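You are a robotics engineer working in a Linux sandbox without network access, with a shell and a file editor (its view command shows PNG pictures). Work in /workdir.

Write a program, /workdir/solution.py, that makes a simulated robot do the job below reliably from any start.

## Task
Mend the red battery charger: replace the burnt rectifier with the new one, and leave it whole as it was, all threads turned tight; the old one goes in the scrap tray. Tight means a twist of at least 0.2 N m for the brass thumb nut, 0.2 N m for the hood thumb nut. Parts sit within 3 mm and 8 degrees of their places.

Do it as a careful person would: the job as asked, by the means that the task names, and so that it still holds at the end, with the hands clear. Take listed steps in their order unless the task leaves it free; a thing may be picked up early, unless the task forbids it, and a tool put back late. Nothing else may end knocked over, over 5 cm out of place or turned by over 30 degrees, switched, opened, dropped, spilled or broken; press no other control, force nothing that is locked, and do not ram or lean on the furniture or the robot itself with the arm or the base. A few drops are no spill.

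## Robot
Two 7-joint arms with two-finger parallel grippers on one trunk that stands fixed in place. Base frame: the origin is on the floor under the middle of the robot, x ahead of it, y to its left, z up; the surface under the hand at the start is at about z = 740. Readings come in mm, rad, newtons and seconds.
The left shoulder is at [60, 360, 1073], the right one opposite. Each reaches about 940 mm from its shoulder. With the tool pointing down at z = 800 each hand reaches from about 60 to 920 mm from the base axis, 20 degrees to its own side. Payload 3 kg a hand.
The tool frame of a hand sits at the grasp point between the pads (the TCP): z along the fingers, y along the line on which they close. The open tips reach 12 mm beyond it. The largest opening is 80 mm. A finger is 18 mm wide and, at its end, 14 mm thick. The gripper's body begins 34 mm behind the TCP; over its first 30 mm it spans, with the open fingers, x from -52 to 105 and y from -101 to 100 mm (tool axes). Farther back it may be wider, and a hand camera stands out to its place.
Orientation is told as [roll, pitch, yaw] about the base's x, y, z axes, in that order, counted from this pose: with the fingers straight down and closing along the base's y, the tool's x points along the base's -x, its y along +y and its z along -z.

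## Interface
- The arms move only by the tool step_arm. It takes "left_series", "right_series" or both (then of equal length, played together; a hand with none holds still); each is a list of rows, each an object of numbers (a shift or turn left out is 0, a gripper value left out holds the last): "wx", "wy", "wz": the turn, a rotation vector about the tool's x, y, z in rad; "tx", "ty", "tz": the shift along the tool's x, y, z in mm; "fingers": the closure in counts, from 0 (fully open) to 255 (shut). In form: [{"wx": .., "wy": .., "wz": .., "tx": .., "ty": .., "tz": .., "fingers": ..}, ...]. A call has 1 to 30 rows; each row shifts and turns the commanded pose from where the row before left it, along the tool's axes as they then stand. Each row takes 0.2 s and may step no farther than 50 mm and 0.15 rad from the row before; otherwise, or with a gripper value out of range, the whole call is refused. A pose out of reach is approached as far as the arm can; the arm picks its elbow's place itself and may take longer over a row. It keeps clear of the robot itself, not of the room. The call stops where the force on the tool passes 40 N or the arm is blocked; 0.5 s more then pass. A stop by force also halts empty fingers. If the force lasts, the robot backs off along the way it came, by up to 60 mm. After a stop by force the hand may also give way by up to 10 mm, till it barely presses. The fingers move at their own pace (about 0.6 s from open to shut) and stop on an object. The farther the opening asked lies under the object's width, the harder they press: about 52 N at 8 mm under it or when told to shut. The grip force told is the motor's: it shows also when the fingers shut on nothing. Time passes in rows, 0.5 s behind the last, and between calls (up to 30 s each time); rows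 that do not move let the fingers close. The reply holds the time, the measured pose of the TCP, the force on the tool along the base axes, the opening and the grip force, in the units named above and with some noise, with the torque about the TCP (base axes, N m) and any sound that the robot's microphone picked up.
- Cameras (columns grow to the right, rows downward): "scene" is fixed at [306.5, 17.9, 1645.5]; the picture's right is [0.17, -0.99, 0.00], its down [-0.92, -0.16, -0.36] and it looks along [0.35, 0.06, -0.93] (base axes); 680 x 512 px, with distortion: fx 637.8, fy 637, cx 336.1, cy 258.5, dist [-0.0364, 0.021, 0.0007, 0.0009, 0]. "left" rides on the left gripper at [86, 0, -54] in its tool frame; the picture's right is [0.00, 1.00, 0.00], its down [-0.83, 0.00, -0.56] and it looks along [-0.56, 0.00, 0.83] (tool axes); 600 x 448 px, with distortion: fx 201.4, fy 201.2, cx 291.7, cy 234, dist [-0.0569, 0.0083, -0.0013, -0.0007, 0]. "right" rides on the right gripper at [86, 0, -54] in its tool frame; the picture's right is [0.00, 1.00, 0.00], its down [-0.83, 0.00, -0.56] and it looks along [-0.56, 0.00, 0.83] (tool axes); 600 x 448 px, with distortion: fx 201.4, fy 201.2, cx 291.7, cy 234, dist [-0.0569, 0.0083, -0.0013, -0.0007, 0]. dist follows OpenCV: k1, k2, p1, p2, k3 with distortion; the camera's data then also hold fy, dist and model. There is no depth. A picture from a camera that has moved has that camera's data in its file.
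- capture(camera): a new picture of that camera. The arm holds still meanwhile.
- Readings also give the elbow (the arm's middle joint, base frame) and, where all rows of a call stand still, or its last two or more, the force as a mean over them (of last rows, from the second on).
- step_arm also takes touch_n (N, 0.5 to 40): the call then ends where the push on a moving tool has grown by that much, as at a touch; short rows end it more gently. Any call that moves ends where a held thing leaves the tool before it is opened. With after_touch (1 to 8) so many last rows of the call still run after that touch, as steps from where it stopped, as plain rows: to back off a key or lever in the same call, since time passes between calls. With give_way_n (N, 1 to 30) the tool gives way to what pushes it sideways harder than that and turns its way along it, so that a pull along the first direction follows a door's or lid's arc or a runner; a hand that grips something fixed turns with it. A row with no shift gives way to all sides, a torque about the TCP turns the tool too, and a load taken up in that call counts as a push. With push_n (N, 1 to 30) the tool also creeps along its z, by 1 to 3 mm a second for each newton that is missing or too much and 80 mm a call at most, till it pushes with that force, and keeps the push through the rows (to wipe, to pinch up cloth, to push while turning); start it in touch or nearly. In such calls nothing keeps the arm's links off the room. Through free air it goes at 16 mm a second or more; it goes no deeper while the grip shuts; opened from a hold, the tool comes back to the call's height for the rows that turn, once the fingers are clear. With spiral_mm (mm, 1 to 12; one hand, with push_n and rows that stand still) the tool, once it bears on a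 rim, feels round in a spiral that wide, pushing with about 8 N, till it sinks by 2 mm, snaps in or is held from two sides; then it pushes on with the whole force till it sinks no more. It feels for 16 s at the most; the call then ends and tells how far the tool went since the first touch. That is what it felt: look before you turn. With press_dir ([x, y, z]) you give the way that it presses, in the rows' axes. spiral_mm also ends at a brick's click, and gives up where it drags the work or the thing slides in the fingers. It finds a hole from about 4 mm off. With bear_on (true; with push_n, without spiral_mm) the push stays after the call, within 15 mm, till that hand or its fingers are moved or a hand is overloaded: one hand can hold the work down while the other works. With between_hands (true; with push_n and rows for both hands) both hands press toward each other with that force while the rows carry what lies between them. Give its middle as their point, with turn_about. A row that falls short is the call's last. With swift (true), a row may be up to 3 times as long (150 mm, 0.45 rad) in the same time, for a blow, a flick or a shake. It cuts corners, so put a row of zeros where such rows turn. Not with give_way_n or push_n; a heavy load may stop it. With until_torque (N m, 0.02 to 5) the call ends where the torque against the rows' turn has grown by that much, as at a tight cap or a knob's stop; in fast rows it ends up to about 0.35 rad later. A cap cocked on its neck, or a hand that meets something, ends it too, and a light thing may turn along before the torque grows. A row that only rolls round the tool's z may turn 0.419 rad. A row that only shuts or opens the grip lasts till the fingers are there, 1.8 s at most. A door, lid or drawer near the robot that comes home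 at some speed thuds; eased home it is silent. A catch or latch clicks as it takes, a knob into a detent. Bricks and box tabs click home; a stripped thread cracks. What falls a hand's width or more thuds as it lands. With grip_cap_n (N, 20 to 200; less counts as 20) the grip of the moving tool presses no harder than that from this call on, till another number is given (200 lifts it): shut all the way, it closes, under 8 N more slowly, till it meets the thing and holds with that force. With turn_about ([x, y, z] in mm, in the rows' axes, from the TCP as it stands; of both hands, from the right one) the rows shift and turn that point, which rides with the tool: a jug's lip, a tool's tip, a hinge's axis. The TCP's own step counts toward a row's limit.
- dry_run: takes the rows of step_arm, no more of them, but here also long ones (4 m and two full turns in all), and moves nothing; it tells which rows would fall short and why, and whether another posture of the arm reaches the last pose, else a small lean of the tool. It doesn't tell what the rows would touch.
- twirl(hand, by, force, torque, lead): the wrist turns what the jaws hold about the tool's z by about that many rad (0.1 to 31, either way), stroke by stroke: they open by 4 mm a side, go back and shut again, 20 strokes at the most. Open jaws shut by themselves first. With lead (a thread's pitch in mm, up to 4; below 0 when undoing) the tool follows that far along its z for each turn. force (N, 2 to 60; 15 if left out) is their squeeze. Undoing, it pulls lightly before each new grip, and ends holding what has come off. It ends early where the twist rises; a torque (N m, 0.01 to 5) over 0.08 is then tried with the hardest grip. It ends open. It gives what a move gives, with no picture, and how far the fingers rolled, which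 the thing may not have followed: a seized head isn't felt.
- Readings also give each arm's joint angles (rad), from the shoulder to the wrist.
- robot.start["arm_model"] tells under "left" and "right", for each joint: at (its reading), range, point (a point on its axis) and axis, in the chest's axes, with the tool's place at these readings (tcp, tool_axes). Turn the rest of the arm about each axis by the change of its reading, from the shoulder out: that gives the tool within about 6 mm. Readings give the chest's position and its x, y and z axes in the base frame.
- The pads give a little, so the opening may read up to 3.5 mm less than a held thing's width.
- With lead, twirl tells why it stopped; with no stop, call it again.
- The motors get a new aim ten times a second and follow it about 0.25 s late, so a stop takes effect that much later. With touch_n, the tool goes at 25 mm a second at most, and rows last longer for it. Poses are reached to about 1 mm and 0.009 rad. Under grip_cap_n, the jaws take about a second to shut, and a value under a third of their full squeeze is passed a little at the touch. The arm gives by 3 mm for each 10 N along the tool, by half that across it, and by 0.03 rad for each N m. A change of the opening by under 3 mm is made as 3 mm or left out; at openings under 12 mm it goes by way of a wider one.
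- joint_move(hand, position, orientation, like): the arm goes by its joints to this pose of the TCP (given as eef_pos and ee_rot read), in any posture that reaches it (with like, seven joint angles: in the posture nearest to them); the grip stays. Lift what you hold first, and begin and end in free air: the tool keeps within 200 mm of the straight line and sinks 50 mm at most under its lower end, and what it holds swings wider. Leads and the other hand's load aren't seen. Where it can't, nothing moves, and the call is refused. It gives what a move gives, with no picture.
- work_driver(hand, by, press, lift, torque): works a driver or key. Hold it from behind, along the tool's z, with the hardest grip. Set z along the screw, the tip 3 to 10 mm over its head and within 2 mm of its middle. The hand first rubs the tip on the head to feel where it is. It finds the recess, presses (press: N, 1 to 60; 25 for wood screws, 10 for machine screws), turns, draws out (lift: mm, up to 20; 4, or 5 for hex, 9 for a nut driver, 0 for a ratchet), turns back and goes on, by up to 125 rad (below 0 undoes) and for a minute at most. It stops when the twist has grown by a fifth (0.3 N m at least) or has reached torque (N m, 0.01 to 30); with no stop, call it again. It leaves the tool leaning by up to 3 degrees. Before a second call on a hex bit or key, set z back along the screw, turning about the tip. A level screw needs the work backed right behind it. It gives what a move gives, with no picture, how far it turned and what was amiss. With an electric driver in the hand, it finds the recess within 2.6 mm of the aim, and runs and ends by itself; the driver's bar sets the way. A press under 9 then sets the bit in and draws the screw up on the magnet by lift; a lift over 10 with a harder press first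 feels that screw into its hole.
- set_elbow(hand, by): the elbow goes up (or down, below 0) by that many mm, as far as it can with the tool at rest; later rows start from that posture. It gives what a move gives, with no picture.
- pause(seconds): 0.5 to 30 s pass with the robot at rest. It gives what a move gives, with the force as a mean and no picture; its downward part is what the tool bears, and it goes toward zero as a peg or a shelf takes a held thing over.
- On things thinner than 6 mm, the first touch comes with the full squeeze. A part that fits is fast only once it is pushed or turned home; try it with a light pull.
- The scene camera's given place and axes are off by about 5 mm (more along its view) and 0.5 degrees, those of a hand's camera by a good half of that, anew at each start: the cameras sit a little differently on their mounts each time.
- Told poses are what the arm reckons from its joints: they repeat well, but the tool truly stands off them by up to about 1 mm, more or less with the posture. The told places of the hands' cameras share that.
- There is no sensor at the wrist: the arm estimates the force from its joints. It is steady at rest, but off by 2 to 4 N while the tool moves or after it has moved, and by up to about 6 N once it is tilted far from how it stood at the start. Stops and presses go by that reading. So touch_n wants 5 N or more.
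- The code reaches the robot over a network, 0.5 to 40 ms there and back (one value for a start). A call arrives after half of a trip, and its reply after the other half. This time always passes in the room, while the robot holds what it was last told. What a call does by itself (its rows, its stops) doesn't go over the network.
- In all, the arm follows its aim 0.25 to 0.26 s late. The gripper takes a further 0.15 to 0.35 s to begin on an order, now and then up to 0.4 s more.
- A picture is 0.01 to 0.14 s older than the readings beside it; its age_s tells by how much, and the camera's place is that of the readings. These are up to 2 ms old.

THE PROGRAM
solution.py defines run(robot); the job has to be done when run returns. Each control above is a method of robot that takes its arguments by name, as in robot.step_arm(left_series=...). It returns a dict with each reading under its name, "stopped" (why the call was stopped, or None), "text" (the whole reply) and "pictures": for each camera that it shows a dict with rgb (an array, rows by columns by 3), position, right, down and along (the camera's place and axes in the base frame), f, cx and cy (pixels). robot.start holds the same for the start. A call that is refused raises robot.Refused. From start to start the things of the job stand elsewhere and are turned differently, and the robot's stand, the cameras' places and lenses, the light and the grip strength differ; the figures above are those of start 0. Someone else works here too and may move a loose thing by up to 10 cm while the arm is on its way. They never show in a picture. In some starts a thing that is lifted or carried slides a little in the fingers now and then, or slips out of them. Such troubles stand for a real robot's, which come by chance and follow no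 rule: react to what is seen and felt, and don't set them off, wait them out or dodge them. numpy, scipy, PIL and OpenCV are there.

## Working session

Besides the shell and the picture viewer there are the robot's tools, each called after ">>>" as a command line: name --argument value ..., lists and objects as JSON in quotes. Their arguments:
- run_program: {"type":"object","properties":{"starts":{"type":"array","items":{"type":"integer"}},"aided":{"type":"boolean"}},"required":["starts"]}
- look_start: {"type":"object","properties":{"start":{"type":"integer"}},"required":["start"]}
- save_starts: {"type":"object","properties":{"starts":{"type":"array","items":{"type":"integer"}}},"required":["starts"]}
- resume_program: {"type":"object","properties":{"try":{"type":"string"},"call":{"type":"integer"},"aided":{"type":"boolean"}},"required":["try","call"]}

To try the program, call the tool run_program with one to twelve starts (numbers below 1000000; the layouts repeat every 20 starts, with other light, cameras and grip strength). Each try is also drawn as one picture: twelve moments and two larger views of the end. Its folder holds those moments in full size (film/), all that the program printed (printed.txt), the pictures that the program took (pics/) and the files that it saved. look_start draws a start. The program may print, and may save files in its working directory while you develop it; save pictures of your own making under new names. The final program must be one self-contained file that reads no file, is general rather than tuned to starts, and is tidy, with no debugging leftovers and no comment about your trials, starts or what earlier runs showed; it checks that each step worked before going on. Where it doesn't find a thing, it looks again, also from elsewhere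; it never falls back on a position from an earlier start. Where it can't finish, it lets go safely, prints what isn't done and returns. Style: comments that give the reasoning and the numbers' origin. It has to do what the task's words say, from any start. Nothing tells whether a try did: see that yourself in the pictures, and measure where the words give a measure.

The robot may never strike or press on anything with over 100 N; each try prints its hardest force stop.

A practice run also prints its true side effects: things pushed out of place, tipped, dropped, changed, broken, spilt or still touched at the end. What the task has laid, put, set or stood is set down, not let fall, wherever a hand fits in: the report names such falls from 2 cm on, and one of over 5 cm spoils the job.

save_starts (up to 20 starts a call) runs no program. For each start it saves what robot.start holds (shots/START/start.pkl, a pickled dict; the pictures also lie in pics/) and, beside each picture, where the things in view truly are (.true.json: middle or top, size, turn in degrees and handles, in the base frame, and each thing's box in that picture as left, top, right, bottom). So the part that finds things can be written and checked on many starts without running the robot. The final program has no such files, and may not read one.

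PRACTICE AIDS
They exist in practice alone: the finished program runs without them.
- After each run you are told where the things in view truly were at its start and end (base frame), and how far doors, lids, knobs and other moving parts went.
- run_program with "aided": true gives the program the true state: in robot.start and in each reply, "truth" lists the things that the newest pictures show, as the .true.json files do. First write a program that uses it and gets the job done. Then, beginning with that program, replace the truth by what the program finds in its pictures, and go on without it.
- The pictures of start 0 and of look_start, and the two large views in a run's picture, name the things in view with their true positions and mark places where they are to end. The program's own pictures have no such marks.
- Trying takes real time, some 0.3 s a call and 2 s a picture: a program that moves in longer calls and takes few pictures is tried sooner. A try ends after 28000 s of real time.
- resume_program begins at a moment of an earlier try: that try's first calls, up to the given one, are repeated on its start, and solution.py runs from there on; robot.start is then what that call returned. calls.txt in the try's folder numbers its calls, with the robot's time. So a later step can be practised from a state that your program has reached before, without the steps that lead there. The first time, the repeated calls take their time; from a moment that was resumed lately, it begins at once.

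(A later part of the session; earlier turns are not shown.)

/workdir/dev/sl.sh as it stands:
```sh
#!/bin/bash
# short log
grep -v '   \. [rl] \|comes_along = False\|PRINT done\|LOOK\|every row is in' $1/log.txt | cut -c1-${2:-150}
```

>>> run_program --starts '[40,41,42,43,44,46,47,49,50,51,52,53]' --aided true

```text
start 40: the program ran to its end; ended at 1008 s after 544 calls; force stops 0; side effects: none; picture: runs/024_start40/film.png
truly, at the start (base frame, mm): new rectifier middle [723.0, -65.0, 762.0], turned -90.0 degrees; charger hood middle [673.0, 120.0, 816.0], turned -90.0 degrees; hood thumb nut middle [631.0, 190.0, 846.0], turned -90.0 degrees; hood thumb nut middle [715.0, 50.0, 846.0], turned -90.0 degrees; scrap top [621.0, -65.0, 753.0], turned -90.0 degrees; lead plate pack middle [638.0, -208.0, 803.0], turned -90.0 degrees; lead plate pack middle [638.0, -270.0, 803.0], turned -90.0 degrees; lead plate pack middle [758.0, -208.0, 803.0], turned -90.0 degrees; scrap tray middle [621.0, -65.0, 759.0], turned -90.0 degrees; lead plate pack middle [758.0, -270.0, 803.0], turned -90.0 degrees; lead plate pack middle [638.0, -332.0, 803.0], turned -90.0 degrees; plate stand middle [698.0, -270.0, 751.0], turned -90.0 degrees; charger chassis middle [667.0, 120.0, 801.0], turned -90.0 degrees; lead plate pack middle [758.0, -332.0, 803.0], turned -90.0 degrees; repair board middle [673.0, 100.0, 750.0], turned -90.0 degrees
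truly, at the end (base frame, mm): charger hood middle [671.0, 123.0, 816.0], turned -90.0 degrees; hood thumb nut middle [629.0, 193.0, 846.0], turned 44.0 degrees; hood thumb nut middle [713.0, 53.0, 846.0], turned -51.0 degrees; burnt rectifier middle [619.0, -65.0, 763.0], turned -45.0 degrees; scrap top [620.0, -63.0, 753.0], turned -90.0 degrees; six-cell battery case middle [658.0, -535.0, 786.0], turned -90.0 degrees; lead plate pack middle [638.0, -332.0, 803.0], turned -90.0 degrees; lead link middle [618.0, -711.0, 751.0], turned 0.0 degrees; lead plate pack middle [638.0, -270.0, 803.0], turned -90.0 degrees; folded blue t-shirt middle [741.0, 528.0, 769.0], turned -89.0 degrees
steps done 18 real 1422 s

start 41: the program ran to its end; ended at 964 s after 540 calls; force stops 0; side effects: none; picture: runs/024_start41/film.png
truly, at the start (base frame, mm): new rectifier middle [673.0, -65.0, 762.0], turned -90.0 degrees; charger hood middle [623.0, 120.0, 816.0], turned -90.0 degrees; hood thumb nut middle [581.0, 190.0, 846.0], turned -90.0 degrees; hood thumb nut middle [665.0, 50.0, 846.0], turned -90.0 degrees; scrap top [571.0, -65.0, 753.0], turned -90.0 degrees; lead plate pack middle [588.0, -208.0, 803.0], turned -90.0 degrees; lead plate pack middle [588.0, -270.0, 803.0], turned -90.0 degrees; scrap tray middle [571.0, -65.0, 759.0], turned -90.0 degrees; lead plate pack middle [708.0, -208.0, 803.0], turned -90.0 degrees; lead plate pack middle [588.0, -332.0, 803.0], turned -90.0 degrees; lead plate pack middle [708.0, -270.0, 803.0], turned -90.0 degrees; plate stand middle [648.0, -270.0, 751.0], turned -90.0 degrees; charger chassis middle [617.0, 120.0, 801.0], turned -90.0 degrees; lead plate pack middle [708.0, -332.0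, 803.0], turned -90.0 degrees; repair board middle [623.0, 100.0, 750.0], turned -90.0 degrees; folded blue t-shirt middle [691.0, 528.0, 769.0], turned -89.0 degrees
truly, at the end (base frame, mm): charger hood middle [622.0, 121.0, 816.0], turned -89.0 degrees; hood thumb nut middle [580.0, 190.0, 846.0], turned 48.0 degrees; hood thumb nut middle [666.0, 51.0, 846.0], turned -51.0 degrees; burnt rectifier middle [573.0, -64.0, 763.0], turned -44.0 degrees; scrap top [571.0, -65.0, 753.0], turned -90.0 degrees; six-cell battery case middle [608.0, -535.0, 786.0], turned -90.0 degrees; lead plate pack middle [588.0, -332.0, 803.0], turned -90.0 degrees; folded blue t-shirt middle [691.0, 528.0, 769.0], turned -89.0 degrees; lead plate pack middle [588.0, -270.0, 803.0], turned -90.0 degrees; lead link middle [568.0, -711.0, 751.0], turned 0.0 degrees; folded blue t-shirt middle [698.0, 531.0, 749.0], turned -91.0 degrees; lead link middle [568.0, -754.0, 751.0], turned 0.0 degrees; lead plate pack middle [708.0, -332.0, 803.0], turned -90.0 degrees
steps done 18 real 1279 s

start 42: the program ran to its end; ended at 1053 s after 607 calls; force stops 0; side effects: none; picture: runs/024_start42/film.png
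truly, at the start (base frame, mm): new rectifier middle [723.0, -65.0, 762.0], turned -90.0 degrees; charger hood middle [673.0, 120.0, 816.0], turned -90.0 degrees; hood thumb nut middle [631.0, 190.0, 846.0], turned -90.0 degrees; hood thumb nut middle [715.0, 50.0, 846.0], turned -90.0 degrees; scrap top [621.0, -65.0, 753.0], turned -90.0 degrees; lead plate pack middle [638.0, -208.0, 803.0], turned -90.0 degrees; lead plate pack middle [638.0, -270.0, 803.0], turned -90.0 degrees; lead plate pack middle [638.0, -332.0, 803.0], turned -90.0 degrees; scrap tray middle [621.0, -65.0, 759.0], turned -90.0 degrees; lead plate pack middle [758.0, -208.0, 803.0], turned -90.0 degrees; lead plate pack middle [758.0, -270.0, 803.0], turned -90.0 degrees; plate stand middle [698.0, -270.0, 751.0], turned -90.0 degrees; lead plate pack middle [758.0, -332.0, 803.0], turned -90.0 degrees; charger chassis middle [667.0, 120.0, 801.0], turned -90.0 degrees
truly, at the end (base frame, mm): charger hood middle [672.0, 121.0, 816.0], turned -91.0 degrees; hood thumb nut middle [632.0, 190.0, 846.0], turned 37.0 degrees; hood thumb nut middle [714.0, 50.0, 846.0], turned 127.0 degrees; burnt rectifier middle [621.0, -65.0, 763.0], turned -135.0 degrees; scrap top [621.0, -65.0, 753.0], turned -90.0 degrees; six-cell battery case middle [658.0, -535.0, 786.0], turned -90.0 degrees; lead plate pack middle [638.0, -332.0, 803.0], turned -90.0 degrees; lead link middle [618.0, -711.0, 751.0], turned 0.0 degrees; lead plate pack middle [638.0, -270.0, 803.0], turned -90.0 degrees; folded blue t-shirt middle [741.0, 528.0, 769.0], turned -89.0 degrees
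the hood slipped out of the fingers
steps done 18 real 1431 s

start 43: the program ran to its end; ended at 992 s after 542 calls; force stops 0; side effects: none; picture: runs/024_start43/film.png
truly, at the start (base frame, mm): new rectifier middle [673.0, -115.0, 762.0], turned -90.0 degrees; charger hood middle [623.0, 70.0, 816.0], turned -90.0 degrees; hood thumb nut middle [581.0, 140.0, 846.0], turned -90.0 degrees; hood thumb nut middle [665.0, 0.0, 846.0], turned -90.0 degrees; scrap top [571.0, -115.0, 753.0], turned -90.0 degrees; charger chassis middle [617.0, 70.0, 801.0], turned -90.0 degrees; lead plate pack middle [588.0, -258.0, 803.0], turned -90.0 degrees; lead plate pack middle [588.0, -320.0, 803.0], turned -90.0 degrees; scrap tray middle [571.0, -115.0, 759.0], turned -90.0 degrees; repair board middle [623.0, 50.0, 750.0], turned -90.0 degrees; lead plate pack middle [708.0, -258.0, 803.0], turned -90.0 degrees; lead plate pack middle [588.0, -382.0, 803.0], turned -90.0 degrees; lead plate pack middle [708.0, -320.0, 803.0], turned -90.0 degrees; plate stand middle [648.0, -320.0, 751.0], turned -90.0 degrees; lead plate pack middle [708.0, -382.0, 803.0], turned -90.0 degrees; folded blue t-shirt middle [691.0, 478.0, 769.0], turned -89.0 degrees
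truly, at the end (base frame, mm): charger hood middle [624.0, 69.0, 816.0], turned -90.0 degrees; hood thumb nut middle [582.0, 140.0, 846.0], turned 54.0 degrees; hood thumb nut middle [666.0, 0.0, 846.0], turned -37.0 degrees; burnt rectifier middle [570.0, -115.0, 763.0], turned -45.0 degrees; scrap top [572.0, -115.0, 753.0], turned -90.0 degrees; lead plate pack middle [588.0, -382.0, 803.0], turned -90.0 degrees; six-cell battery case middle [608.0, -585.0, 786.0], turned -90.0 degrees; lead plate pack middle [588.0, -320.0, 803.0], turned -90.0 degrees; folded blue t-shirt middle [691.0, 478.0, 769.0], turned -89.0 degrees; lead plate pack middle [588.0, -258.0, 803.0], turned -90.0 degrees; folded blue t-shirt middle [698.0, 481.0, 749.0], turned -91.0 degrees; lead plate pack middle [708.0, -382.0, 803.0], turned -90.0 degrees; lead link middle [568.0, -761.0, 751.0], turned 0.0 degrees; plate stand middle [648.0, -320.0, 751.0], turned -90.0 degrees
steps done 18 real 1332 s

start 44: the program ran to its end; ended at 275 s after 138 calls; force stops 0; side effects: none; picture: runs/024_start44/film.png
truly, at the start (base frame, mm): new rectifier middle [673.0, -65.0, 762.0], turned -90.0 degrees; charger hood middle [623.0, 120.0, 816.0], turned -90.0 degrees; hood thumb nut middle [581.0, 190.0, 846.0], turned -90.0 degrees; hood thumb nut middle [665.0, 50.0, 846.0], turned -90.0 degrees; scrap top [571.0, -65.0, 753.0], turned -90.0 degrees; lead plate pack middle [588.0, -208.0, 803.0], turned -90.0 degrees; lead plate pack middle [588.0, -270.0, 803.0], turned -90.0 degrees; lead plate pack middle [588.0, -332.0, 803.0], turned -90.0 degrees; lead plate pack middle [708.0, -208.0, 803.0], turned -90.0 degrees; lead plate pack middle [708.0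, -270.0, 803.0], turned -90.0 degrees; charger chassis middle [617.0, 120.0, 801.0], turned -90.0 degrees; lead plate pack middle [708.0, -332.0, 803.0], turned -90.0 degrees; plate stand middle [648.0, -270.0, 751.0], turned -90.0 degrees; scrap tray middle [571.0, -65.0, 759.0], turned -90.0 degrees; repair board middle [623.0, 100.0, 750.0], turned -90.0 degrees
truly, at the end (base frame, mm): new rectifier middle [673.0, -65.0, 762.0], turned -90.0 degrees; charger hood middle [622.0, 120.0, 816.0], turned -90.0 degrees; hood thumb nut middle [463.0, 191.0, 747.0], turned 78.0 degrees; hood thumb nut middle [409.0, -7.0, 747.0], turned 79.0 degrees; scrap top [571.0, -65.0, 753.0], turned -90.0 degrees; six-cell battery case middle [608.0, -535.0, 786.0], turned -90.0 degrees; lead plate pack middle [588.0, -332.0, 803.0], turned -90.0 degrees; folded blue t-shirt middle [691.0, 528.0, 769.0], turned -89.0 degrees; lead link middle [568.0, -711.0, 751.0], turned 0.0 degrees; lead plate pack middle [588.0, -270.0, 803.0], turned -90.0 degrees; folded blue t-shirt middle [698.0, 531.0, 749.0], turned -91.0 degrees; lead link middle [568.0, -754.0, 751.0], turned 0.0 degrees
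stopped: something is in the way of the hood nut
not done: lay that nut aside; lift off the hood; look inside; undo the brass nut; lay the brass nut aside; take off the heat sink; scrap the burnt rectifier; plug in the new rectifier; put back the heat sink; screw the brass nut tight; put back the hood; screw a hood nut tight; screw a hood nut tight; see that the burnt rectifier is still in the tray
steps done 4 real 436 s

start 46: the program ran to its end; ended at 32 s after 23 calls; force stops 0; side effects: none; picture: runs/024_start46/film.png
truly, at the start (base frame, mm): new rectifier middle [673.0, -115.0, 762.0], turned -90.0 degrees; charger hood middle [623.0, 70.0, 816.0], turned -90.0 degrees; hood thumb nut middle [581.0, 140.0, 846.0], turned -90.0 degrees; hood thumb nut middle [665.0, 0.0, 846.0], turned -90.0 degrees; scrap top [571.0, -115.0, 753.0], turned -90.0 degrees; lead plate pack middle [588.0, -258.0, 803.0], turned -90.0 degrees; lead plate pack middle [588.0, -320.0, 803.0], turned -90.0 degrees; charger chassis middle [617.0, 70.0, 801.0], turned -90.0 degrees; lead plate pack middle [708.0, -258.0, 803.0], turned -90.0 degrees; lead plate pack middle [588.0, -382.0, 803.0], turned -90.0 degrees; lead plate pack middle [708.0, -320.0, 803.0], turned -90.0 degrees; lead plate pack middle [708.0, -382.0, 803.0], turned -90.0 degrees; plate stand middle [648.0, -320.0, 751.0], turned -90.0 degrees; repair board middle [623.0, 50.0, 750.0], turned -90.0 degrees; scrap tray middle [571.0, -115.0, 759.0], turned -90.0 degrees; folded blue t-shirt middle [691.0, 478.0, 769.0], turned -89.0 degrees
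truly, at the end (base frame, mm): new rectifier middle [673.0, -115.0, 762.0], turned -90.0 degrees; charger hood middle [623.0, 70.0, 816.0], turned -90.0 degrees; hood thumb nut middle [581.0, 140.0, 846.0], turned -90.0 degrees; hood thumb nut middle [665.0, 0.0, 846.0], turned -90.0 degrees; scrap top [571.0, -115.0, 753.0], turned -90.0 degrees; lead plate pack middle [588.0, -382.0, 803.0], turned -90.0 degrees; six-cell battery case middle [608.0, -585.0, 786.0], turned -90.0 degrees; lead plate pack middle [588.0, -320.0, 803.0], turned -90.0 degrees; folded blue t-shirt middle [691.0, 478.0, 769.0], turned -89.0 degrees; folded blue t-shirt middle [698.0, 481.0, 749.0], turned -91.0 degrees; lead plate pack middle [588.0, -258.0, 803.0], turned -90.0 degrees; lead plate pack middle [708.0, -382.0, 803.0], turned -90.0 degrees; lead link middle [568.0, -761.0, 751.0], turned 0.0 degrees; plate stand middle [648.0, -320.0, 751.0], turned -90.0 degrees
stopped: the table is not where the camera shows it
not done: find the charger; undo a hood nut; lay that nut aside; undo a hood nut; lay that nut aside; lift off the hood; look inside; undo the brass nut; lay the brass nut aside; take off the heat sink; scrap the burnt rectifier; plug in the new rectifier; put back the heat sink; screw the brass nut tight; put back the hood; screw a hood nut tight; screw a hood nut tight; see that the burnt rectifier is still in the tray
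steps done 0 real 27 s

start 47: the program ran to its end; ended at 973 s after 565 calls; force stops 0; side effects: none; picture: runs/024_start47/film.png
truly, at the start (base frame, mm): new rectifier middle [673.0, -165.0, 762.0], turned -90.0 degrees; charger hood middle [623.0, 20.0, 816.0], turned -90.0 degrees; hood thumb nut middle [581.0, 90.0, 846.0], turned -90.0 degrees; hood thumb nut middle [665.0, -50.0, 846.0], turned -90.0 degrees; scrap top [571.0, -165.0, 753.0], turned -90.0 degrees; lead plate pack middle [588.0, -370.0, 803.0], turned -90.0 degrees; lead plate pack middle [588.0, -308.0, 803.0], turned -90.0 degrees; lead plate pack middle [588.0, -432.0, 803.0], turned -90.0 degrees; lead plate pack middle [708.0, -370.0, 803.0], turned -90.0 degrees; lead plate pack middle [708.0, -308.0, 803.0], turned -90.0 degrees; lead plate pack middle [708.0, -432.0, 803.0], turned -90.0 degrees; plate stand middle [648.0, -370.0, 751.0], turned -90.0 degrees; charger chassis middle [617.0, 20.0, 801.0], turned -90.0 degrees; scrap tray middle [571.0, -165.0, 759.0], turned -90.0 degrees; folded blue t-shirt middle [692.0, 428.0, 769.0], turned -89.0 degrees; repair board middle [623.0, 0.0, 750.0], turned -90.0 degrees
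truly, at the end (base frame, mm): new rectifier middle [621.0, -17.0, 790.0], turned -91.0 degrees; charger hood middle [623.0, 19.0, 816.0], turned -91.0 degrees; hood thumb nut middle [581.0, 90.0, 846.0], turned -116.0 degrees; hood thumb nut middle [663.0, -52.0, 846.0], turned 141.0 degrees; burnt rectifier middle [570.0, -165.0, 763.0], turned -136.0 degrees; scrap top [571.0, -165.0, 753.0], turned -90.0 degrees; lead plate pack middle [588.0, -432.0, 803.0], turned -90.0 degrees; lead plate pack middle [588.0, -370.0, 803.0], turned -90.0 degrees; six-cell battery case middle [608.0, -635.0, 786.0], turned -90.0 degrees; lead plate pack middle [588.0, -308.0, 803.0], turned -90.0 degrees; folded blue t-shirt middle [692.0, 428.0, 769.0], turned -89.0 degrees; lead plate pack middle [708.0, -432.0, 803.0], turned -90.0 degrees; plate stand middle [648.0, -370.0, 751.0], turned -90.0 degrees; folded blue t-shirt middle [699.0, 431.0, 749.0], turned -91.0 degrees; lead plate pack middle [708.0, -370.0, 803.0], turned -90.0 degrees
steps done 18 real 1241 s

start 49: the program ran to its end; ended at 1055 s after 603 calls; force stops 0; side effects: none; picture: runs/024_start49/film.png
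truly, at the start (base frame, mm): new rectifier middle [723.0, -65.0, 762.0], turned -90.0 degrees; charger hood middle [673.0, 120.0, 816.0], turned -90.0 degrees; hood thumb nut middle [631.0, 190.0, 846.0], turned -90.0 degrees; hood thumb nut middle [715.0, 50.0, 846.0], turned -90.0 degrees; scrap top [621.0, -65.0, 753.0], turned -90.0 degrees; lead plate pack middle [638.0, -208.0, 803.0], turned -90.0 degrees; lead plate pack middle [638.0, -270.0, 803.0], turned -90.0 degrees; lead plate pack middle [758.0, -208.0, 803.0], turned -90.0 degrees; lead plate pack middle [758.0, -270.0, 803.0], turned -90.0 degrees; lead plate pack middle [638.0, -332.0, 803.0], turned -90.0 degrees; lead plate pack middle [758.0, -332.0, 803.0], turned -90.0 degrees; plate stand middle [698.0, -270.0, 751.0], turned -90.0 degrees; scrap tray middle [621.0, -65.0, 759.0], turned -90.0 degrees; charger chassis middle [667.0, 120.0, 801.0], turned -90.0 degrees; folded blue t-shirt middle [741.0, 528.0, 769.0], turned -89.0 degrees; six-cell battery case middle [658.0, -535.0, 786.0], turned -90.0 degrees
truly, at the end (base frame, mm): charger hood middle [672.0, 119.0, 816.0], turned -90.0 degrees; hood thumb nut middle [630.0, 189.0, 846.0], turned 49.0 degrees; hood thumb nut middle [713.0, 48.0, 846.0], turned -49.0 degrees; burnt rectifier middle [622.0, -65.0, 763.0], turned -134.0 degrees; scrap top [621.0, -65.0, 753.0], turned -90.0 degrees; six-cell battery case middle [658.0, -535.0, 786.0], turned -90.0 degrees; lead plate pack middle [638.0, -332.0, 803.0], turned -90.0 degrees; lead link middle [618.0, -711.0, 751.0], turned 0.0 degrees; lead plate pack middle [638.0, -270.0, 803.0], turned -90.0 degrees; folded blue t-shirt middle [741.0, 528.0, 769.0], turned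 -89.0 degrees
steps done 18 real 1456 s

start 50: the program ran to its end; ended at 975 s after 553 calls; force stops 0; side effects: none; picture: runs/024_start50/film.png
truly, at the start (base frame, mm): new rectifier middle [673.0, -165.0, 762.0], turned -90.0 degrees; charger hood middle [623.0, 20.0, 816.0], turned -90.0 degrees; hood thumb nut middle [581.0, 90.0, 846.0], turned -90.0 degrees; hood thumb nut middle [665.0, -50.0, 846.0], turned -90.0 degrees; scrap top [571.0, -165.0, 753.0], turned -90.0 degrees; lead plate pack middle [588.0, -308.0, 803.0], turned -90.0 degrees; lead plate pack middle [588.0, -370.0, 803.0], turned -90.0 degrees; lead plate pack middle [588.0, -432.0, 803.0], turned -90.0 degrees; lead plate pack middle [708.0, -308.0, 803.0], turned -90.0 degrees; lead plate pack middle [708.0, -370.0, 803.0], turned -90.0 degrees; plate stand middle [648.0, -370.0, 751.0], turned -90.0 degrees; lead plate pack middle [708.0, -432.0, 803.0], turned -90.0 degrees; scrap tray middle [571.0, -165.0, 759.0], turned -90.0 degrees; charger chassis middle [617.0, 20.0, 801.0], turned -90.0 degrees; folded blue t-shirt middle [691.0, 428.0, 769.0], turned -89.0 degrees; folded blue t-shirt middle [699.0, 431.0, 749.0], turned -91.0 degrees
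truly, at the end (base frame, mm): new rectifier middle [621.0, -18.0, 790.0], turned -91.0 degrees; charger hood middle [621.0, 18.0, 816.0], turned -91.0 degrees; hood thumb nut middle [580.0, 89.0, 846.0], turned -134.0 degrees; hood thumb nut middle [662.0, -52.0, 846.0], turned -144.0 degrees; burnt rectifier middle [567.0, -165.0, 763.0], turned -135.0 degrees; scrap top [571.0, -166.0, 753.0], turned -90.0 degrees; lead plate pack middle [588.0, -432.0, 803.0], turned -90.0 degrees; lead plate pack middle [588.0, -370.0, 803.0], turned -90.0 degrees; six-cell battery case middle [608.0, -635.0, 786.0], turned -90.0 degrees; lead plate pack middle [588.0, -308.0, 803.0], turned -90.0 degrees; folded blue t-shirt middle [691.0, 428.0, 769.0], turned -89.0 degrees; lead plate pack middle [708.0, -432.0, 803.0], turned -90.0 degrees; plate stand middle [648.0, -370.0, 751.0], turned -90.0 degrees; folded blue t-shirt middle [699.0, 431.0, 749.0], turned -91.0 degrees; lead plate pack middle [708.0, -370.0, 803.0], turned -90.0 degrees
steps done 18 real 1344 s

start 51: the program ran to its end; ended at 966 s after 548 calls; force stops 0; side effects: none; picture: runs/024_start51/film.png
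truly, at the start (base frame, mm): new rectifier middle [673.0, -165.0, 762.0], turned -90.0 degrees; charger hood middle [623.0, 20.0, 816.0], turned -90.0 degrees; hood thumb nut middle [581.0, 90.0, 846.0], turned -90.0 degrees; hood thumb nut middle [665.0, -50.0, 846.0], turned -90.0 degrees; scrap top [571.0, -165.0, 753.0], turned -90.0 degrees; lead plate pack middle [588.0, -308.0, 803.0], turned -90.0 degrees; scrap tray middle [571.0, -165.0, 759.0], turned -90.0 degrees; charger chassis middle [617.0, 20.0, 801.0], turned -90.0 degrees; lead plate pack middle [588.0, -370.0, 803.0], turned -90.0 degrees; lead plate pack middle [708.0, -308.0, 803.0], turned -90.0 degrees; lead plate pack middle [588.0, -432.0, 803.0], turned -90.0 degrees; repair board middle [623.0, 0.0, 750.0], turned -90.0 degrees; lead plate pack middle [708.0, -370.0, 803.0], turned -90.0 degrees; folded blue t-shirt middle [691.0, 428.0, 769.0], turned -89.0 degrees; plate stand middle [648.0, -370.0, 751.0], turned -90.0 degrees; folded blue t-shirt middle [699.0, 431.0, 749.0], turned -91.0 degrees
truly, at the end (base frame, mm): new rectifier middle [622.0, -16.0, 790.0], turned -91.0 degrees; charger hood middle [622.0, 20.0, 816.0], turned -91.0 degrees; hood thumb nut middle [581.0, 90.0, 846.0], turned 49.0 degrees; hood thumb nut middle [662.0, -51.0, 846.0], turned -140.0 degrees; burnt rectifier middle [571.0, -165.0, 763.0], turned -136.0 degrees; scrap top [571.0, -165.0, 753.0], turned -90.0 degrees; lead plate pack middle [588.0, -432.0, 803.0], turned -90.0 degrees; lead plate pack middle [588.0, -370.0, 803.0], turned -90.0 degrees; six-cell battery case middle [608.0, -635.0, 786.0], turned -90.0 degrees; lead plate pack middle [588.0, -308.0, 803.0], turned -90.0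 degrees; lead plate pack middle [708.0, -432.0, 803.0], turned -90.0 degrees; folded blue t-shirt middle [691.0, 428.0, 769.0], turned -89.0 degrees; plate stand middle [648.0, -370.0, 751.0], turned -90.0 degrees; lead plate pack middle [708.0, -370.0, 803.0], turned -90.0 degrees; folded blue t-shirt middle [699.0, 431.0, 749.0], turned -91.0 degrees
steps done 18 real 1411 s

start 52: the program ran to its end; ended at 1007 s after 559 calls; force stops 0; side effects: none; picture: runs/024_start52/film.png
truly, at the start (base frame, mm): new rectifier middle [673.0, -115.0, 762.0], turned -90.0 degrees; charger hood middle [623.0, 70.0, 816.0], turned -90.0 degrees; hood thumb nut middle [581.0, 140.0, 846.0], turned -90.0 degrees; hood thumb nut middle [665.0, 0.0, 846.0], turned -90.0 degrees; scrap top [571.0, -115.0, 753.0], turned -90.0 degrees; charger chassis middle [617.0, 70.0, 801.0], turned -90.0 degrees; lead plate pack middle [588.0, -258.0, 803.0], turned -90.0 degrees; lead plate pack middle [708.0, -258.0, 803.0], turned -90.0 degrees; lead plate pack middle [588.0, -320.0, 803.0], turned -90.0 degrees; lead plate pack middle [708.0, -320.0, 803.0], turned -90.0 degrees; repair board middle [623.0, 50.0, 750.0], turned -90.0 degrees; lead plate pack middle [588.0, -382.0, 803.0], turned -90.0 degrees; lead plate pack middle [708.0, -382.0, 803.0], turned -90.0 degrees; plate stand middle [648.0, -320.0, 751.0], turned -90.0 degrees; scrap tray middle [571.0, -115.0, 759.0], turned -90.0 degrees; folded blue t-shirt middle [692.0, 478.0, 769.0], turned -89.0 degrees
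truly, at the end (base frame, mm): charger hood middle [623.0, 69.0, 816.0], turned -89.0 degrees; hood thumb nut middle [580.0, 138.0, 846.0], turned 41.0 degrees; hood thumb nut middle [665.0, -1.0, 846.0], turned 41.0 degrees; burnt rectifier middle [570.0, -116.0, 763.0], turned -45.0 degrees; scrap top [570.0, -116.0, 753.0], turned -90.0 degrees; lead plate pack middle [588.0, -382.0, 803.0], turned -90.0 degrees; six-cell battery case middle [608.0, -585.0, 786.0], turned -90.0 degrees; lead plate pack middle [588.0, -320.0, 803.0], turned -90.0 degrees; folded blue t-shirt middle [692.0, 478.0, 769.0], turned -89.0 degrees; lead plate pack middle [588.0, -258.0, 803.0], turned -90.0 degrees; folded blue t-shirt middle [699.0, 481.0, 749.0], turned -91.0 degrees; lead plate pack middle [708.0, -382.0, 803.0], turned -90.0 degrees; lead link middle [568.0, -761.0, 751.0], turned 0.0 degrees; plate stand middle [648.0, -320.0, 751.0], turned -90.0 degrees
steps done 18 real 1367 s

start 53: the program ran to its end; ended at 1148 s after 679 calls; force stops 1, the hardest at 58 N; side effects: none; picture: runs/024_start53/film.png
truly, at the start (base frame, mm): new rectifier middle [673.0, -115.0, 762.0], turned -90.0 degrees; charger hood middle [623.0, 70.0, 816.0], turned -90.0 degrees; hood thumb nut middle [581.0, 140.0, 846.0], turned -90.0 degrees; hood thumb nut middle [665.0, 0.0, 846.0], turned -90.0 degrees; scrap top [571.0, -115.0, 753.0], turned -90.0 degrees; lead plate pack middle [588.0, -258.0, 803.0], turned -90.0 degrees; lead plate pack middle [588.0, -320.0, 803.0], turned -90.0 degrees; scrap tray middle [571.0, -115.0, 759.0], turned -90.0 degrees; lead plate pack middle [708.0, -258.0, 803.0], turned -90.0 degrees; charger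 chassis middle [617.0, 70.0, 801.0], turned -90.0 degrees; lead plate pack middle [708.0, -320.0, 803.0], turned -90.0 degrees; lead plate pack middle [588.0, -382.0, 803.0], turned -90.0 degrees; plate stand middle [648.0, -320.0, 751.0], turned -90.0 degrees; lead plate pack middle [708.0, -382.0, 803.0], turned -90.0 degrees; repair board middle [623.0, 50.0, 750.0], turned -90.0 degrees; charger leaflet middle [858.0, 31.0, 873.0], turned -87.0 degrees
truly, at the end (base frame, mm): charger hood middle [624.0, 69.0, 816.0], turned -90.0 degrees; hood thumb nut middle [581.0, 139.0, 846.0], turned 48.0 degrees; hood thumb nut middle [664.0, -1.0, 846.0], turned -36.0 degrees; burnt rectifier middle [570.0, -115.0, 763.0], turned -45.0 degrees; scrap top [572.0, -115.0, 753.0], turned -90.0 degrees; lead plate pack middle [588.0, -382.0, 803.0], turned -90.0 degrees; six-cell battery case middle [608.0, -585.0, 786.0], turned -90.0 degrees; lead plate pack middle [588.0, -320.0, 803.0], turned -90.0 degrees; folded blue t-shirt middle [691.0, 478.0, 769.0], turned -89.0 degrees; lead plate pack middle [588.0, -258.0, 803.0], turned -90.0 degrees; folded blue t-shirt middle [698.0, 481.0, 749.0], turned -91.0 degrees; lead plate pack middle [708.0, -382.0, 803.0], turned -90.0 degrees; lead link middle [568.0, -761.0, 751.0], turned 0.0 degrees; plate stand middle [648.0, -320.0, 751.0], turned -90.0 degrees
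the new rectifier slipped out of the fingers
steps done 18 real 1515 s
```

```bash
cd /workdir && tail -22 runs/024_start46/log.txt | cut -c1-260; echo; tail -16 runs/024_start44/log.txt | cut -c1-260
```

```text
[  12   11.2] LOOK v0012 new 673,-115,762 y0 t0 | hood 623,70,816 y0 t0 | hood nut 581,140,846 y0 t0 | hood nut 665,0,846 y0 t0 | chassis 617,70,801 y0 t0 | repair board 623,50,750 y0 t0 | scrap tray 571,-115,759 y0 t0
[  13   12.6]    . l 4  [614.5, 70.0, 940.1] [-0.002, 0.0, 2.575] F [0.2, -2.7, -0.5] Tz -0.1 w 80.1 q -0.39 0.63 0.99 1.87 -0.63 0.99 -2.83  
[  14   13.3]    . l 1  [614.7, 69.9, 940.2] [0.0, 0.0, 2.583] F [-0.7, -2.1, -0.3] Tz -0.13 w 80.1 q -0.39 0.63 0.99 1.87 -0.62 0.99 -2.82  
[  15   13.3] LOOK v0015 new 673,-115,762 y0 t0 | hood 623,70,816 y0 t0 | hood nut 581,140,846 y0 t0 | hood nut 665,0,846 y0 t0 | chassis 617,70,801 y0 t0 | repair board 623,50,750 y0 t0 | scrap tray 571,-115,759 y0 t0
[  15   13.3] < calibrate = ([622.6  70.  729.6] y0.2 t0.0, (view, view, view, view)) table 740.0 mount [ 5.4  1.7  0.  -0.5  2.2 -0.3]
[  15   13.3] < find_tray = True [ 570.8 -115.4  758.6] y0.1 t0.0
[  15   13.3] < recognise new rectifier = ([ 673.  -114.4  756.6] y0.1 t0.0, 0.48) 
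[  15   13.3] < recognise new rectifier = ([899.9 125.1 756.6] y13.5 t0.0, 0.18) 
[  15   13.3] < recognise new rectifier = ([934.3 142.8 756.6] y35.7 t0.0, 0.14) 
[  15   13.3] < recognise new rectifier = ([834.  -82.  756.6] y46.9 t0.0, 0.11) 
[  15   13.3] < free_spot hood nut = [462.6  70.  743.6] y-32.1 t180.0 
[  16   18.1]    . l 8  [615.1, 69.8, 940.2] [0.0, 0.002, -0.55] F [1.4, -2.4, -0.2] Tz -0.05 w 80.1 q 0.09 0.42 0.43 1.90 -0.22 0.88 0.07  
[  17   19.4]    . l 4  [462.6, 69.9, 939.5] [0.0, -0.002, -0.557] F [-0.2, -1.6, -2.1] Tz -0.25 w 30.4 q 0.09 0.05 0.53 2.39 -0.04 0.70 0.10  
[  18   23.7]    . l 19  [462.7, 69.4, 752.7] [-0.002, 0.002, -0.559] F [0.1, -3.3, -0.5] Tz 0.09 w 30.4 q 0.26 0.55 0.29 2.33 -0.50 0.32 0.42  
[  19   24.9]    . l 13 {'touch_n': 6} [462.8, 69.5, 752.2] [0.0, 0.002, -0.559] F [0.2, -2.4, -1.6] Tz 0.13 w 30.4 q 0.26 0.55 0.29 2.33 -0.50 0.32 0.43 STOP stopped in row 3 (left hand): the force on the tool changed by as much as was asked; the commanded po
[  20   25.6]    . l 1  [462.9, 69.8, 782.3] [-0.002, 0.002, -0.559] F [-0.3, -0.3, -1.0] Tz -0.04 w 30.4 q 0.21 0.46 0.35 2.37 -0.44 0.37 0.38  
[  20   25.6] PRINT stopped: the table is not where the camera shows it
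[  20   25.6] PRINT not done: find the charger; undo a hood nut; lay that nut aside; undo a hood nut; lay that nut aside; lift off the hood; look inside; undo the brass nut; lay the brass nut aside; take off the heat sink; scrap the burnt rectifier; plug in th
[  21   26.7]    . l 1  [462.8, 69.8, 782.3] [-0.002, 0.002, -0.559] F [-0.6, -0.6, -0.7] Tz -0.05 w 41.4 q 0.21 0.47 0.35 2.37 -0.44 0.37 0.38  
[  22   29.0]    . l 9  [462.6, 69.7, 989.4] [-0.002, 0.002, -0.559] F [-0.5, -0.6, -2.8] Tz -0.04 w 41.4 q 0.05 -0.05 0.57 2.35 0.04 0.84 0.04  
[  23   31.6]    . l 10  [420.9, 510.5, 1068.9] [-0.002, 0.0, -0.005] F [1.2, -0.8, -2.0] Tz -0.29 w 41.4 q -0.38 -0.48 -0.01 2.56 -0.01 1.06 -0.40  
[  23   31.6] PRINT steps done 0 real 27 s

[ 128  261.9]    . l 30 {'touch_n': 6} [462.4, 13.4, 876.2] [0.002, 0.009, 0.941] F [0.3, 2.2, -0.6] Tz 0.17 w 23.6 q 2.85 -0.48 -2.15 2.26 -0.63 0.71 2.08  ['left hand out of reach, approached as far as the arm can: row 3 (row 3: joint 1, 7 at its end (1 is a
[ 129  263.0]    . l 30 {'touch_n': 9} [462.6, 14.8, 869.3] [0.001, 0.021, 0.932] F [-0.6, 1.1, -0.7] Tz 0.1 w 23.6 q 2.85 -0.50 -2.16 2.26 -0.64 0.69 2.08  ['left hand out of reach, approached as far as the arm can: row 3 (row 3: joint 1, 7 at its end (1 is a
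[ 129  263.0] PRINT stopped: something is in the way of the hood nut
[ 129  263.0] PRINT not done: lay that nut aside; lift off the hood; look inside; undo the brass nut; lay the brass nut aside; take off the heat sink; scrap the burnt rectifier; plug in the new rectifier; put back the heat sink; screw the brass nut tight; put 
[ 129  263.0] < free_spot hood nut = [462.8  10.2 754.8] y53.4 t180.0 
[ 129  263.0] > set_down hood nut [462.8  10.2 754.8] y53.4 t180.0
[ 130  263.7]    . l 1  [462.5, 14.7, 870.2] [0.001, 0.021, 0.932] F [0.0, 1.3, -1.0] Tz 0.11 w 23.6 q 2.85 -0.50 -2.16 2.26 -0.64 0.69 2.07  ['left hand out of reach, approached as far as the arm can: row 1 (row 1: joint 1, 7 at its end (1 is at the shoulder)
[ 131  264.4]    . l 9  [462.6, 15.7, 866.1] [0.001, 0.021, 0.932] F [0.8, 0.6, -0.9] Tz 0.19 w 23.6 q 2.85 -0.51 -2.17 2.26 -0.65 0.69 2.08  ['left hand out of reach, approached as far as the arm can: row 1 (row 1: joint 1, 7 at its end (1 is at the shoulder)
[ 132  265.6]    . l 30 {'touch_n': 6} [462.7, 16.4, 859.7] [0.009, 0.026, 0.923] F [0.4, 2.0, 0.5] Tz 0.09 w 23.6 q 2.86 -0.53 -2.18 2.25 -0.66 0.69 2.07  ['left hand out of reach, approached as far as the arm can: row 3 (row 3: joint 1, 7 at its end (1 is at
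[ 133  266.7]    . l 28 {'touch_n': 9} [462.8, 18.9, 853.4] [0.004, 0.033, 0.915] F [-1.0, 0.5, 0.1] Tz 0.12 w 23.6 q 2.85 -0.54 -2.19 2.26 -0.68 0.67 2.07  ['left hand out of reach, approached as far as the arm can: row 3 (row 3: joint 1, 7 at its end (1 is a
[ 134  267.8]    . l 26 {'touch_n': 6} [463.0, 20.2, 847.1] [0.01, 0.038, 0.915] F [-0.1, 0.5, 0.4] Tz 0.15 w 23.6 q 2.86 -0.56 -2.21 2.26 -0.69 0.66 2.07  ['left hand out of reach, approached as far as the arm can: row 3 (row 3: joint 1, 7 at its end (1 is at
[ 135  268.9]    . l 24 {'touch_n': 9} [463.7, 22.1, 840.8] [0.012, 0.051, 0.906] F [-0.6, 0.5, -1.0] Tz 0.1 w 23.6 q 2.86 -0.58 -2.22 2.26 -0.70 0.65 2.06  ['left hand out of reach, approached as far as the arm can: row 3 (row 3: joint 1, 7 at its end (1 is a
[ 136  270.1]    . l 1  [463.7, 22.1, 840.7] [0.012, 0.051, 0.906] F [-0.6, 0.5, -1.0] Tz 0.1 w 34.4 q 2.86 -0.58 -2.22 2.26 -0.70 0.65 2.06  ['heard: thud']
[ 137  272.0]    . l 7  [462.8, 21.6, 1000.3] [0.01, 0.051, 0.906] F [0.6, 1.3, -0.7] Tz 0.05 w 34.4 q 2.37 -0.30 -1.64 2.22 -0.31 0.93 1.82  
[ 138  274.9]    . l 12  [416.8, 508.8, 1082.2] [-0.005, -0.003, 0.007] F [0.6, 0.4, -0.7] Tz 0.11 w 34.4 q 0.99 -1.26 -1.02 2.45 -0.95 1.64 0.43  
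[ 138  274.9] PRINT steps done 4 real 436 s
```

```bash
cd /workdir && dev/sl.sh runs/024_start53 170 | awk '/STEP 10/,/STEP 11/'; grep -B3 -A3 "passed its" runs/024_start53/log.txt | cut -c1-220
```

```text
[ 222  439.9] === STEP 10
[ 222  439.9] > bring burnt rectifier scrap
[ 222  439.9] > take burnt rectifier left [623.2  33.4 804.9] y-90.0 t180.0
[ 227  446.1] < find_charger = True [623.3  69.4 740.4] y0.0 t0.0
[ 227  446.1] < recognise burnt rectifier = ([623.3  34.4 795.4] y-0.0 t0.0, 0.68) 
[ 231  451.3] < close_on burnt rectifier = True 
[ 231  451.3] < take burnt rectifier = True 
[ 231  451.3] > scrap burnt rectifier
[ 236  456.8] < find_tray = True [ 571.6 -115.7  769.4] y-0.2 t0.0
[ 236  456.8] > set_down burnt rectifier [ 570.2 -115.2  777.9] y-45.1 t180.0
[ 242  464.0] < recognise burnt rectifier = ([ 569.  -115.1  768.5] y45.0 t0.0, 0.81) 
[ 242  464.0] < confirm burnt rectifier = True 
[ 242  464.0] < scrap burnt rectifier = True 
[ 242  464.0] === STEP 11
[  76  153.7]    . l 1  [580.7, 139.5, 891.0] [0.0, -0.003, -0.625] F [1.0, -0.9, 2.2] Tz -0.05 w 23.5 q 1.41 0.59 -1.04 2.12 0.71 0.83 -0.70  
[  77  154.8]    . l 3  [462.4, 139.2, 889.8] [0.002, -0.003, -0.625] F [1.8, 0.6, 2.6] Tz 0.16 w 23.5 q 1.92 0.36 -1.36 2.51 0.61 0.64 -0.56  
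[  78  157.8]    . l 12  [463.1, 140.2, 779.6] [0.002, -0.003, -0.625] F [0.1, 0.7, 3.6] Tz 0.04 w 23.5 q 1.45 0.59 -0.80 2.42 1.00 0.49 -0.83  
[  79  159.9]    . l 8 {'touch_n': 6} [462.9, 139.8, 754.1] [0.0, -0.003, -0.625] F [-0.4, 0.3, 4.2] Tz 0.04 w 23.5 q 1.37 0.65 -0.71 2.39 1.08 0.46 -0.89 STOP stopped in row 8 (left hand): the force on the tool passed i
[  80  161.0]    . l 1  [462.9, 139.7, 754.0] [0.002, -0.003, -0.625] F [-0.6, -0.2, 2.9] Tz -0.07 w 35.5 q 1.37 0.65 -0.71 2.39 1.08 0.46 -0.89  
[  81  162.3]    . l 4  [462.3, 139.1, 798.7] [0.002, -0.003, -0.625] F [-0.4, -0.7, 2.2] Tz 0.09 w 35.5 q 1.49 0.53 -0.85 2.45 0.92 0.50 -0.77  
[  82  162.3] LOOK v0082 new 673,-115,762 y0 t0 | hood 623,70,816 y0 t0 | hood nut 464,139,747 y168 t0 | hood nut 665,0,846 y0 t0 | chassis 617,70,801 y0 t0 | repair board 623,50,750 y0 t0 | scrap tray 571,-115,759 y0 t0
```

```bash
cd /workdir && grep -E "   [.,] " runs/024_start44/log.txt | sed -E 's/ F \[.*\] Tz.* q / q /; s/\[(-?[0-9.]+), (-?[0-9.]+), (-?[0-9.]+)\] q/yaw \3 q/' | cut -c1-130 | awk 'NR>14 && (NR<30 || (NR>62 && NR<84) || NR>104 && NR<116)'; grep -h "joint_move" runs/024_*/log.txt | cut -c1-40 | wc -l
```

```text
[  20   25.2]    . l 13 {'touch_n': 6} [462.8, 120.2, 752.5] yaw -0.469 q 0.05 0.53 0.38 2.41 -0.68 0.30 0.56 STOP stopped in row 
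[  21   25.9]    . l 1  [462.7, 120.3, 782.4] yaw -0.471 q -0.02 0.44 0.46 2.44 -0.59 0.35 0.50  
[  22   28.4]    . l 9  [462.0, 120.2, 1000.1] yaw -0.469 q -0.22 -0.19 0.75 2.43 0.17 0.87 -0.06  
[  23   31.5]    . l 9  [419.8, 509.5, 1078.9] yaw 0.002 q -0.59 -0.50 0.18 2.55 0.10 1.09 -0.47  
[  24   35.0]    . r 15  [621.9, 120.6, 951.1] yaw -0.669 q 0.53 0.74 0.26 1.30 -0.20 1.12 1.48  
[  25   35.9]    . r 2  [622.2, 120.3, 941.0] yaw -0.666 q 0.53 0.75 0.26 1.32 -0.20 1.10 1.47  
[  27   37.4]    . r 4  [622.8, 119.8, 940.9] yaw 0.883 q 0.36 0.79 0.49 1.31 -0.38 1.13 0.01  
[  28   38.1]    . r 1  [622.7, 119.9, 940.8] yaw 0.881 q 0.36 0.80 0.49 1.31 -0.38 1.13 0.01  
[  30   39.5]    . r 4  [622.6, 120.2, 940.4] yaw 2.44 q 0.21 0.89 0.74 1.29 -0.60 1.19 -1.45  
[  31   40.2]    . r 1  [622.5, 119.7, 941.1] yaw 2.435 q 0.21 0.88 0.74 1.29 -0.60 1.19 -1.45  
[  33   41.6]    . r 4  [622.5, 119.9, 940.7] yaw -2.293 q 0.10 0.99 0.96 1.27 -0.79 1.27 -2.93  
[  34   42.3]    . r 1  [622.2, 120.3, 940.7] yaw -2.302 q 0.10 0.99 0.95 1.28 -0.79 1.26 -2.92  
[  36   43.7]    . r 3  [622.8, 120.0, 1000.9] yaw -2.302 q 0.11 0.93 0.98 1.21 -0.74 1.36 -2.95  
[  37   50.1]    . r 29  [418.8, -510.2, 1082.6] yaw -0.002 q -1.26 -0.70 0.76 2.52 0.50 1.22 -0.81  
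[  38   53.0]    . l 8  [419.4, 510.5, 1079.3] yaw -2.904 q -0.05 -0.52 -0.32 2.54 -0.17 1.11 -3.16  
[  73  138.6]    . l 2  [580.8, 190.2, 858.9] yaw -0.616 q 1.22 0.54 -0.89 2.19 0.67 0.70 -0.76  
[  74  142.7]    . l 13  [580.6, 190.4, 858.3] yaw 2.522 q 0.70 0.36 -0.38 2.23 0.25 0.58 -3.62  
[  75  144.8]    . l 8  [580.7, 190.5, 858.6] yaw -0.613 q 1.20 0.53 -0.88 2.19 0.67 0.70 -0.75  
[  76  145.7]    . l 2  [580.7, 190.5, 860.7] yaw -0.616 q 1.21 0.53 -0.88 2.20 0.66 0.70 -0.75  
[  77  147.1]    . l 4 {'grip_cap_n': 25} [580.9, 190.8, 878.4] yaw -0.616 q 1.24 0.49 -0.93 2.20 0.60 0.73 -0.72  
[  78  147.8]    . l 1  [580.8, 190.8, 891.2] yaw -0.618 q 1.26 0.47 -0.95 2.20 0.57 0.75 -0.69  
[  79  149.0]    . l 3  [462.2, 189.5, 890.4] yaw -0.616 q 1.89 0.08 -1.47 2.61 0.16 0.53 -0.33  
[  80  151.9]    . l 12  [462.2, 190.2, 780.7] yaw -0.616 q 1.21 0.47 -0.66 2.52 0.87 0.37 -0.85  
[  81  154.1]    . l 8 {'touch_n': 6} [463.1, 190.4, 754.0] yaw -0.616 q 1.12 0.54 -0.55 2.47 0.97 0.34 -0.92 STOP stopped in row 
[  82  155.2]    . l 1  [463.1, 190.4, 753.9] yaw -0.616 q 1.12 0.54 -0.55 2.47 0.97 0.34 -0.92  
[  83  156.5]    . l 4  [462.7, 190.2, 798.5] yaw -0.614 q 1.25 0.41 -0.72 2.54 0.77 0.39 -0.77  
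[  85  158.1]    . l 4  [462.8, 191.5, 894.9] yaw -0.614 q 1.78 -0.03 -1.39 2.61 -0.05 0.54 -0.18  
[  86  160.2]    . l 8  [462.1, 190.3, 895.9] yaw 2.512 q 1.93 -0.55 -1.61 2.55 -0.85 0.77 -2.77  
[  87  161.9]    . l 6  [663.1, 49.2, 895.6] yaw 2.519 q 2.80 -0.96 -2.08 1.62 -0.91 1.13 -2.81  
[  89  163.3]    . l 4  [663.0, 49.4, 868.9] yaw 2.519 q 2.81 -0.99 -2.11 1.63 -0.95 1.09 -2.79  
[  90  164.0]    . l 1  [664.1, 49.7, 868.7] yaw 2.519 q 2.81 -1.00 -2.11 1.62 -0.95 1.09 -2.79  
[  91  165.3]    . l 4 {'touch_n': 6} [664.2, 49.2, 853.4] yaw 2.52 q 2.80 -1.06 -2.08 1.62 -1.01 1.10 -2.76  
[  92  166.6]    . l 2 {'grip_cap_n': 200} [664.9, 49.7, 853.4] yaw 2.52 q 2.80 -1.06 -2.08 1.61 -1.01 1.11 -2.76  
[  93  168.7]    . l 8  [663.7, 50.6, 853.7] yaw -0.62 q 2.86 -0.96 -2.20 1.63 -0.89 1.03 0.34  
[  94  173.8]    . l 13  [663.9, 49.8, 854.4] yaw 2.515 q 2.70 -1.26 -1.87 1.60 -1.26 1.28 -2.70  
[  95  175.9]    . l 8  [663.8, 49.8, 854.8] yaw -0.62 q 2.82 -1.01 -2.13 1.62 -0.96 1.07 0.36  
[ 117  239.0]    . l 2  [664.0, 48.8, 858.3] yaw -0.621 q 2.77 -1.09 -2.02 1.61 -1.07 1.15 0.40  
[ 118  243.5]    . l 13  [663.5, 49.1, 857.7] yaw 2.515 q 2.69 -1.31 -1.81 1.60 -1.31 1.33 -2.69  
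[ 119  245.6]    . l 8  [663.8, 49.0, 858.1] yaw -0.623 q 2.77 -1.10 -2.02 1.61 -1.07 1.15 0.40  
[ 120  246.5]    . l 2  [663.8, 49.0, 858.1] yaw -0.623 q 2.77 -1.10 -2.02 1.61 -1.07 1.15 0.40  
[ 121  251.7]    . l 13  [663.4, 49.2, 857.9] yaw 2.518 q 2.69 -1.31 -1.81 1.60 -1.31 1.33 -2.68  
[ 122  253.8]    . l 8  [663.5, 48.9, 858.0] yaw -0.623 q 2.77 -1.10 -2.02 1.61 -1.07 1.15 0.40  
[ 123  254.8]    . l 2  [663.3, 48.8, 860.1] yaw -0.627 q 2.77 -1.09 -2.02 1.61 -1.07 1.15 0.39  
[ 124  256.1]    . l 4 {'grip_cap_n': 25} [663.4, 49.4, 878.1] yaw -0.625 q 2.76 -1.07 -2.00 1.62 -1.05 1.18 0.39  
[ 125  256.8]    . l 1  [663.4, 49.1, 891.4] yaw -0.627 q 2.75 -1.06 -1.98 1.62 -1.03 1.19 0.38  
[ 126  259.9]    . l 12  [461.5, 10.4, 891.0] yaw 0.943 q 2.83 -0.45 -2.12 2.25 -0.60 0.73 2.07  
[ 127  260.8]    . l 12  [461.9, 11.4, 882.0] yaw 0.941 q 2.85 -0.47 -2.15 2.25 -0.62 0.72 2.09  ['left hand out of reach, approac
14
```

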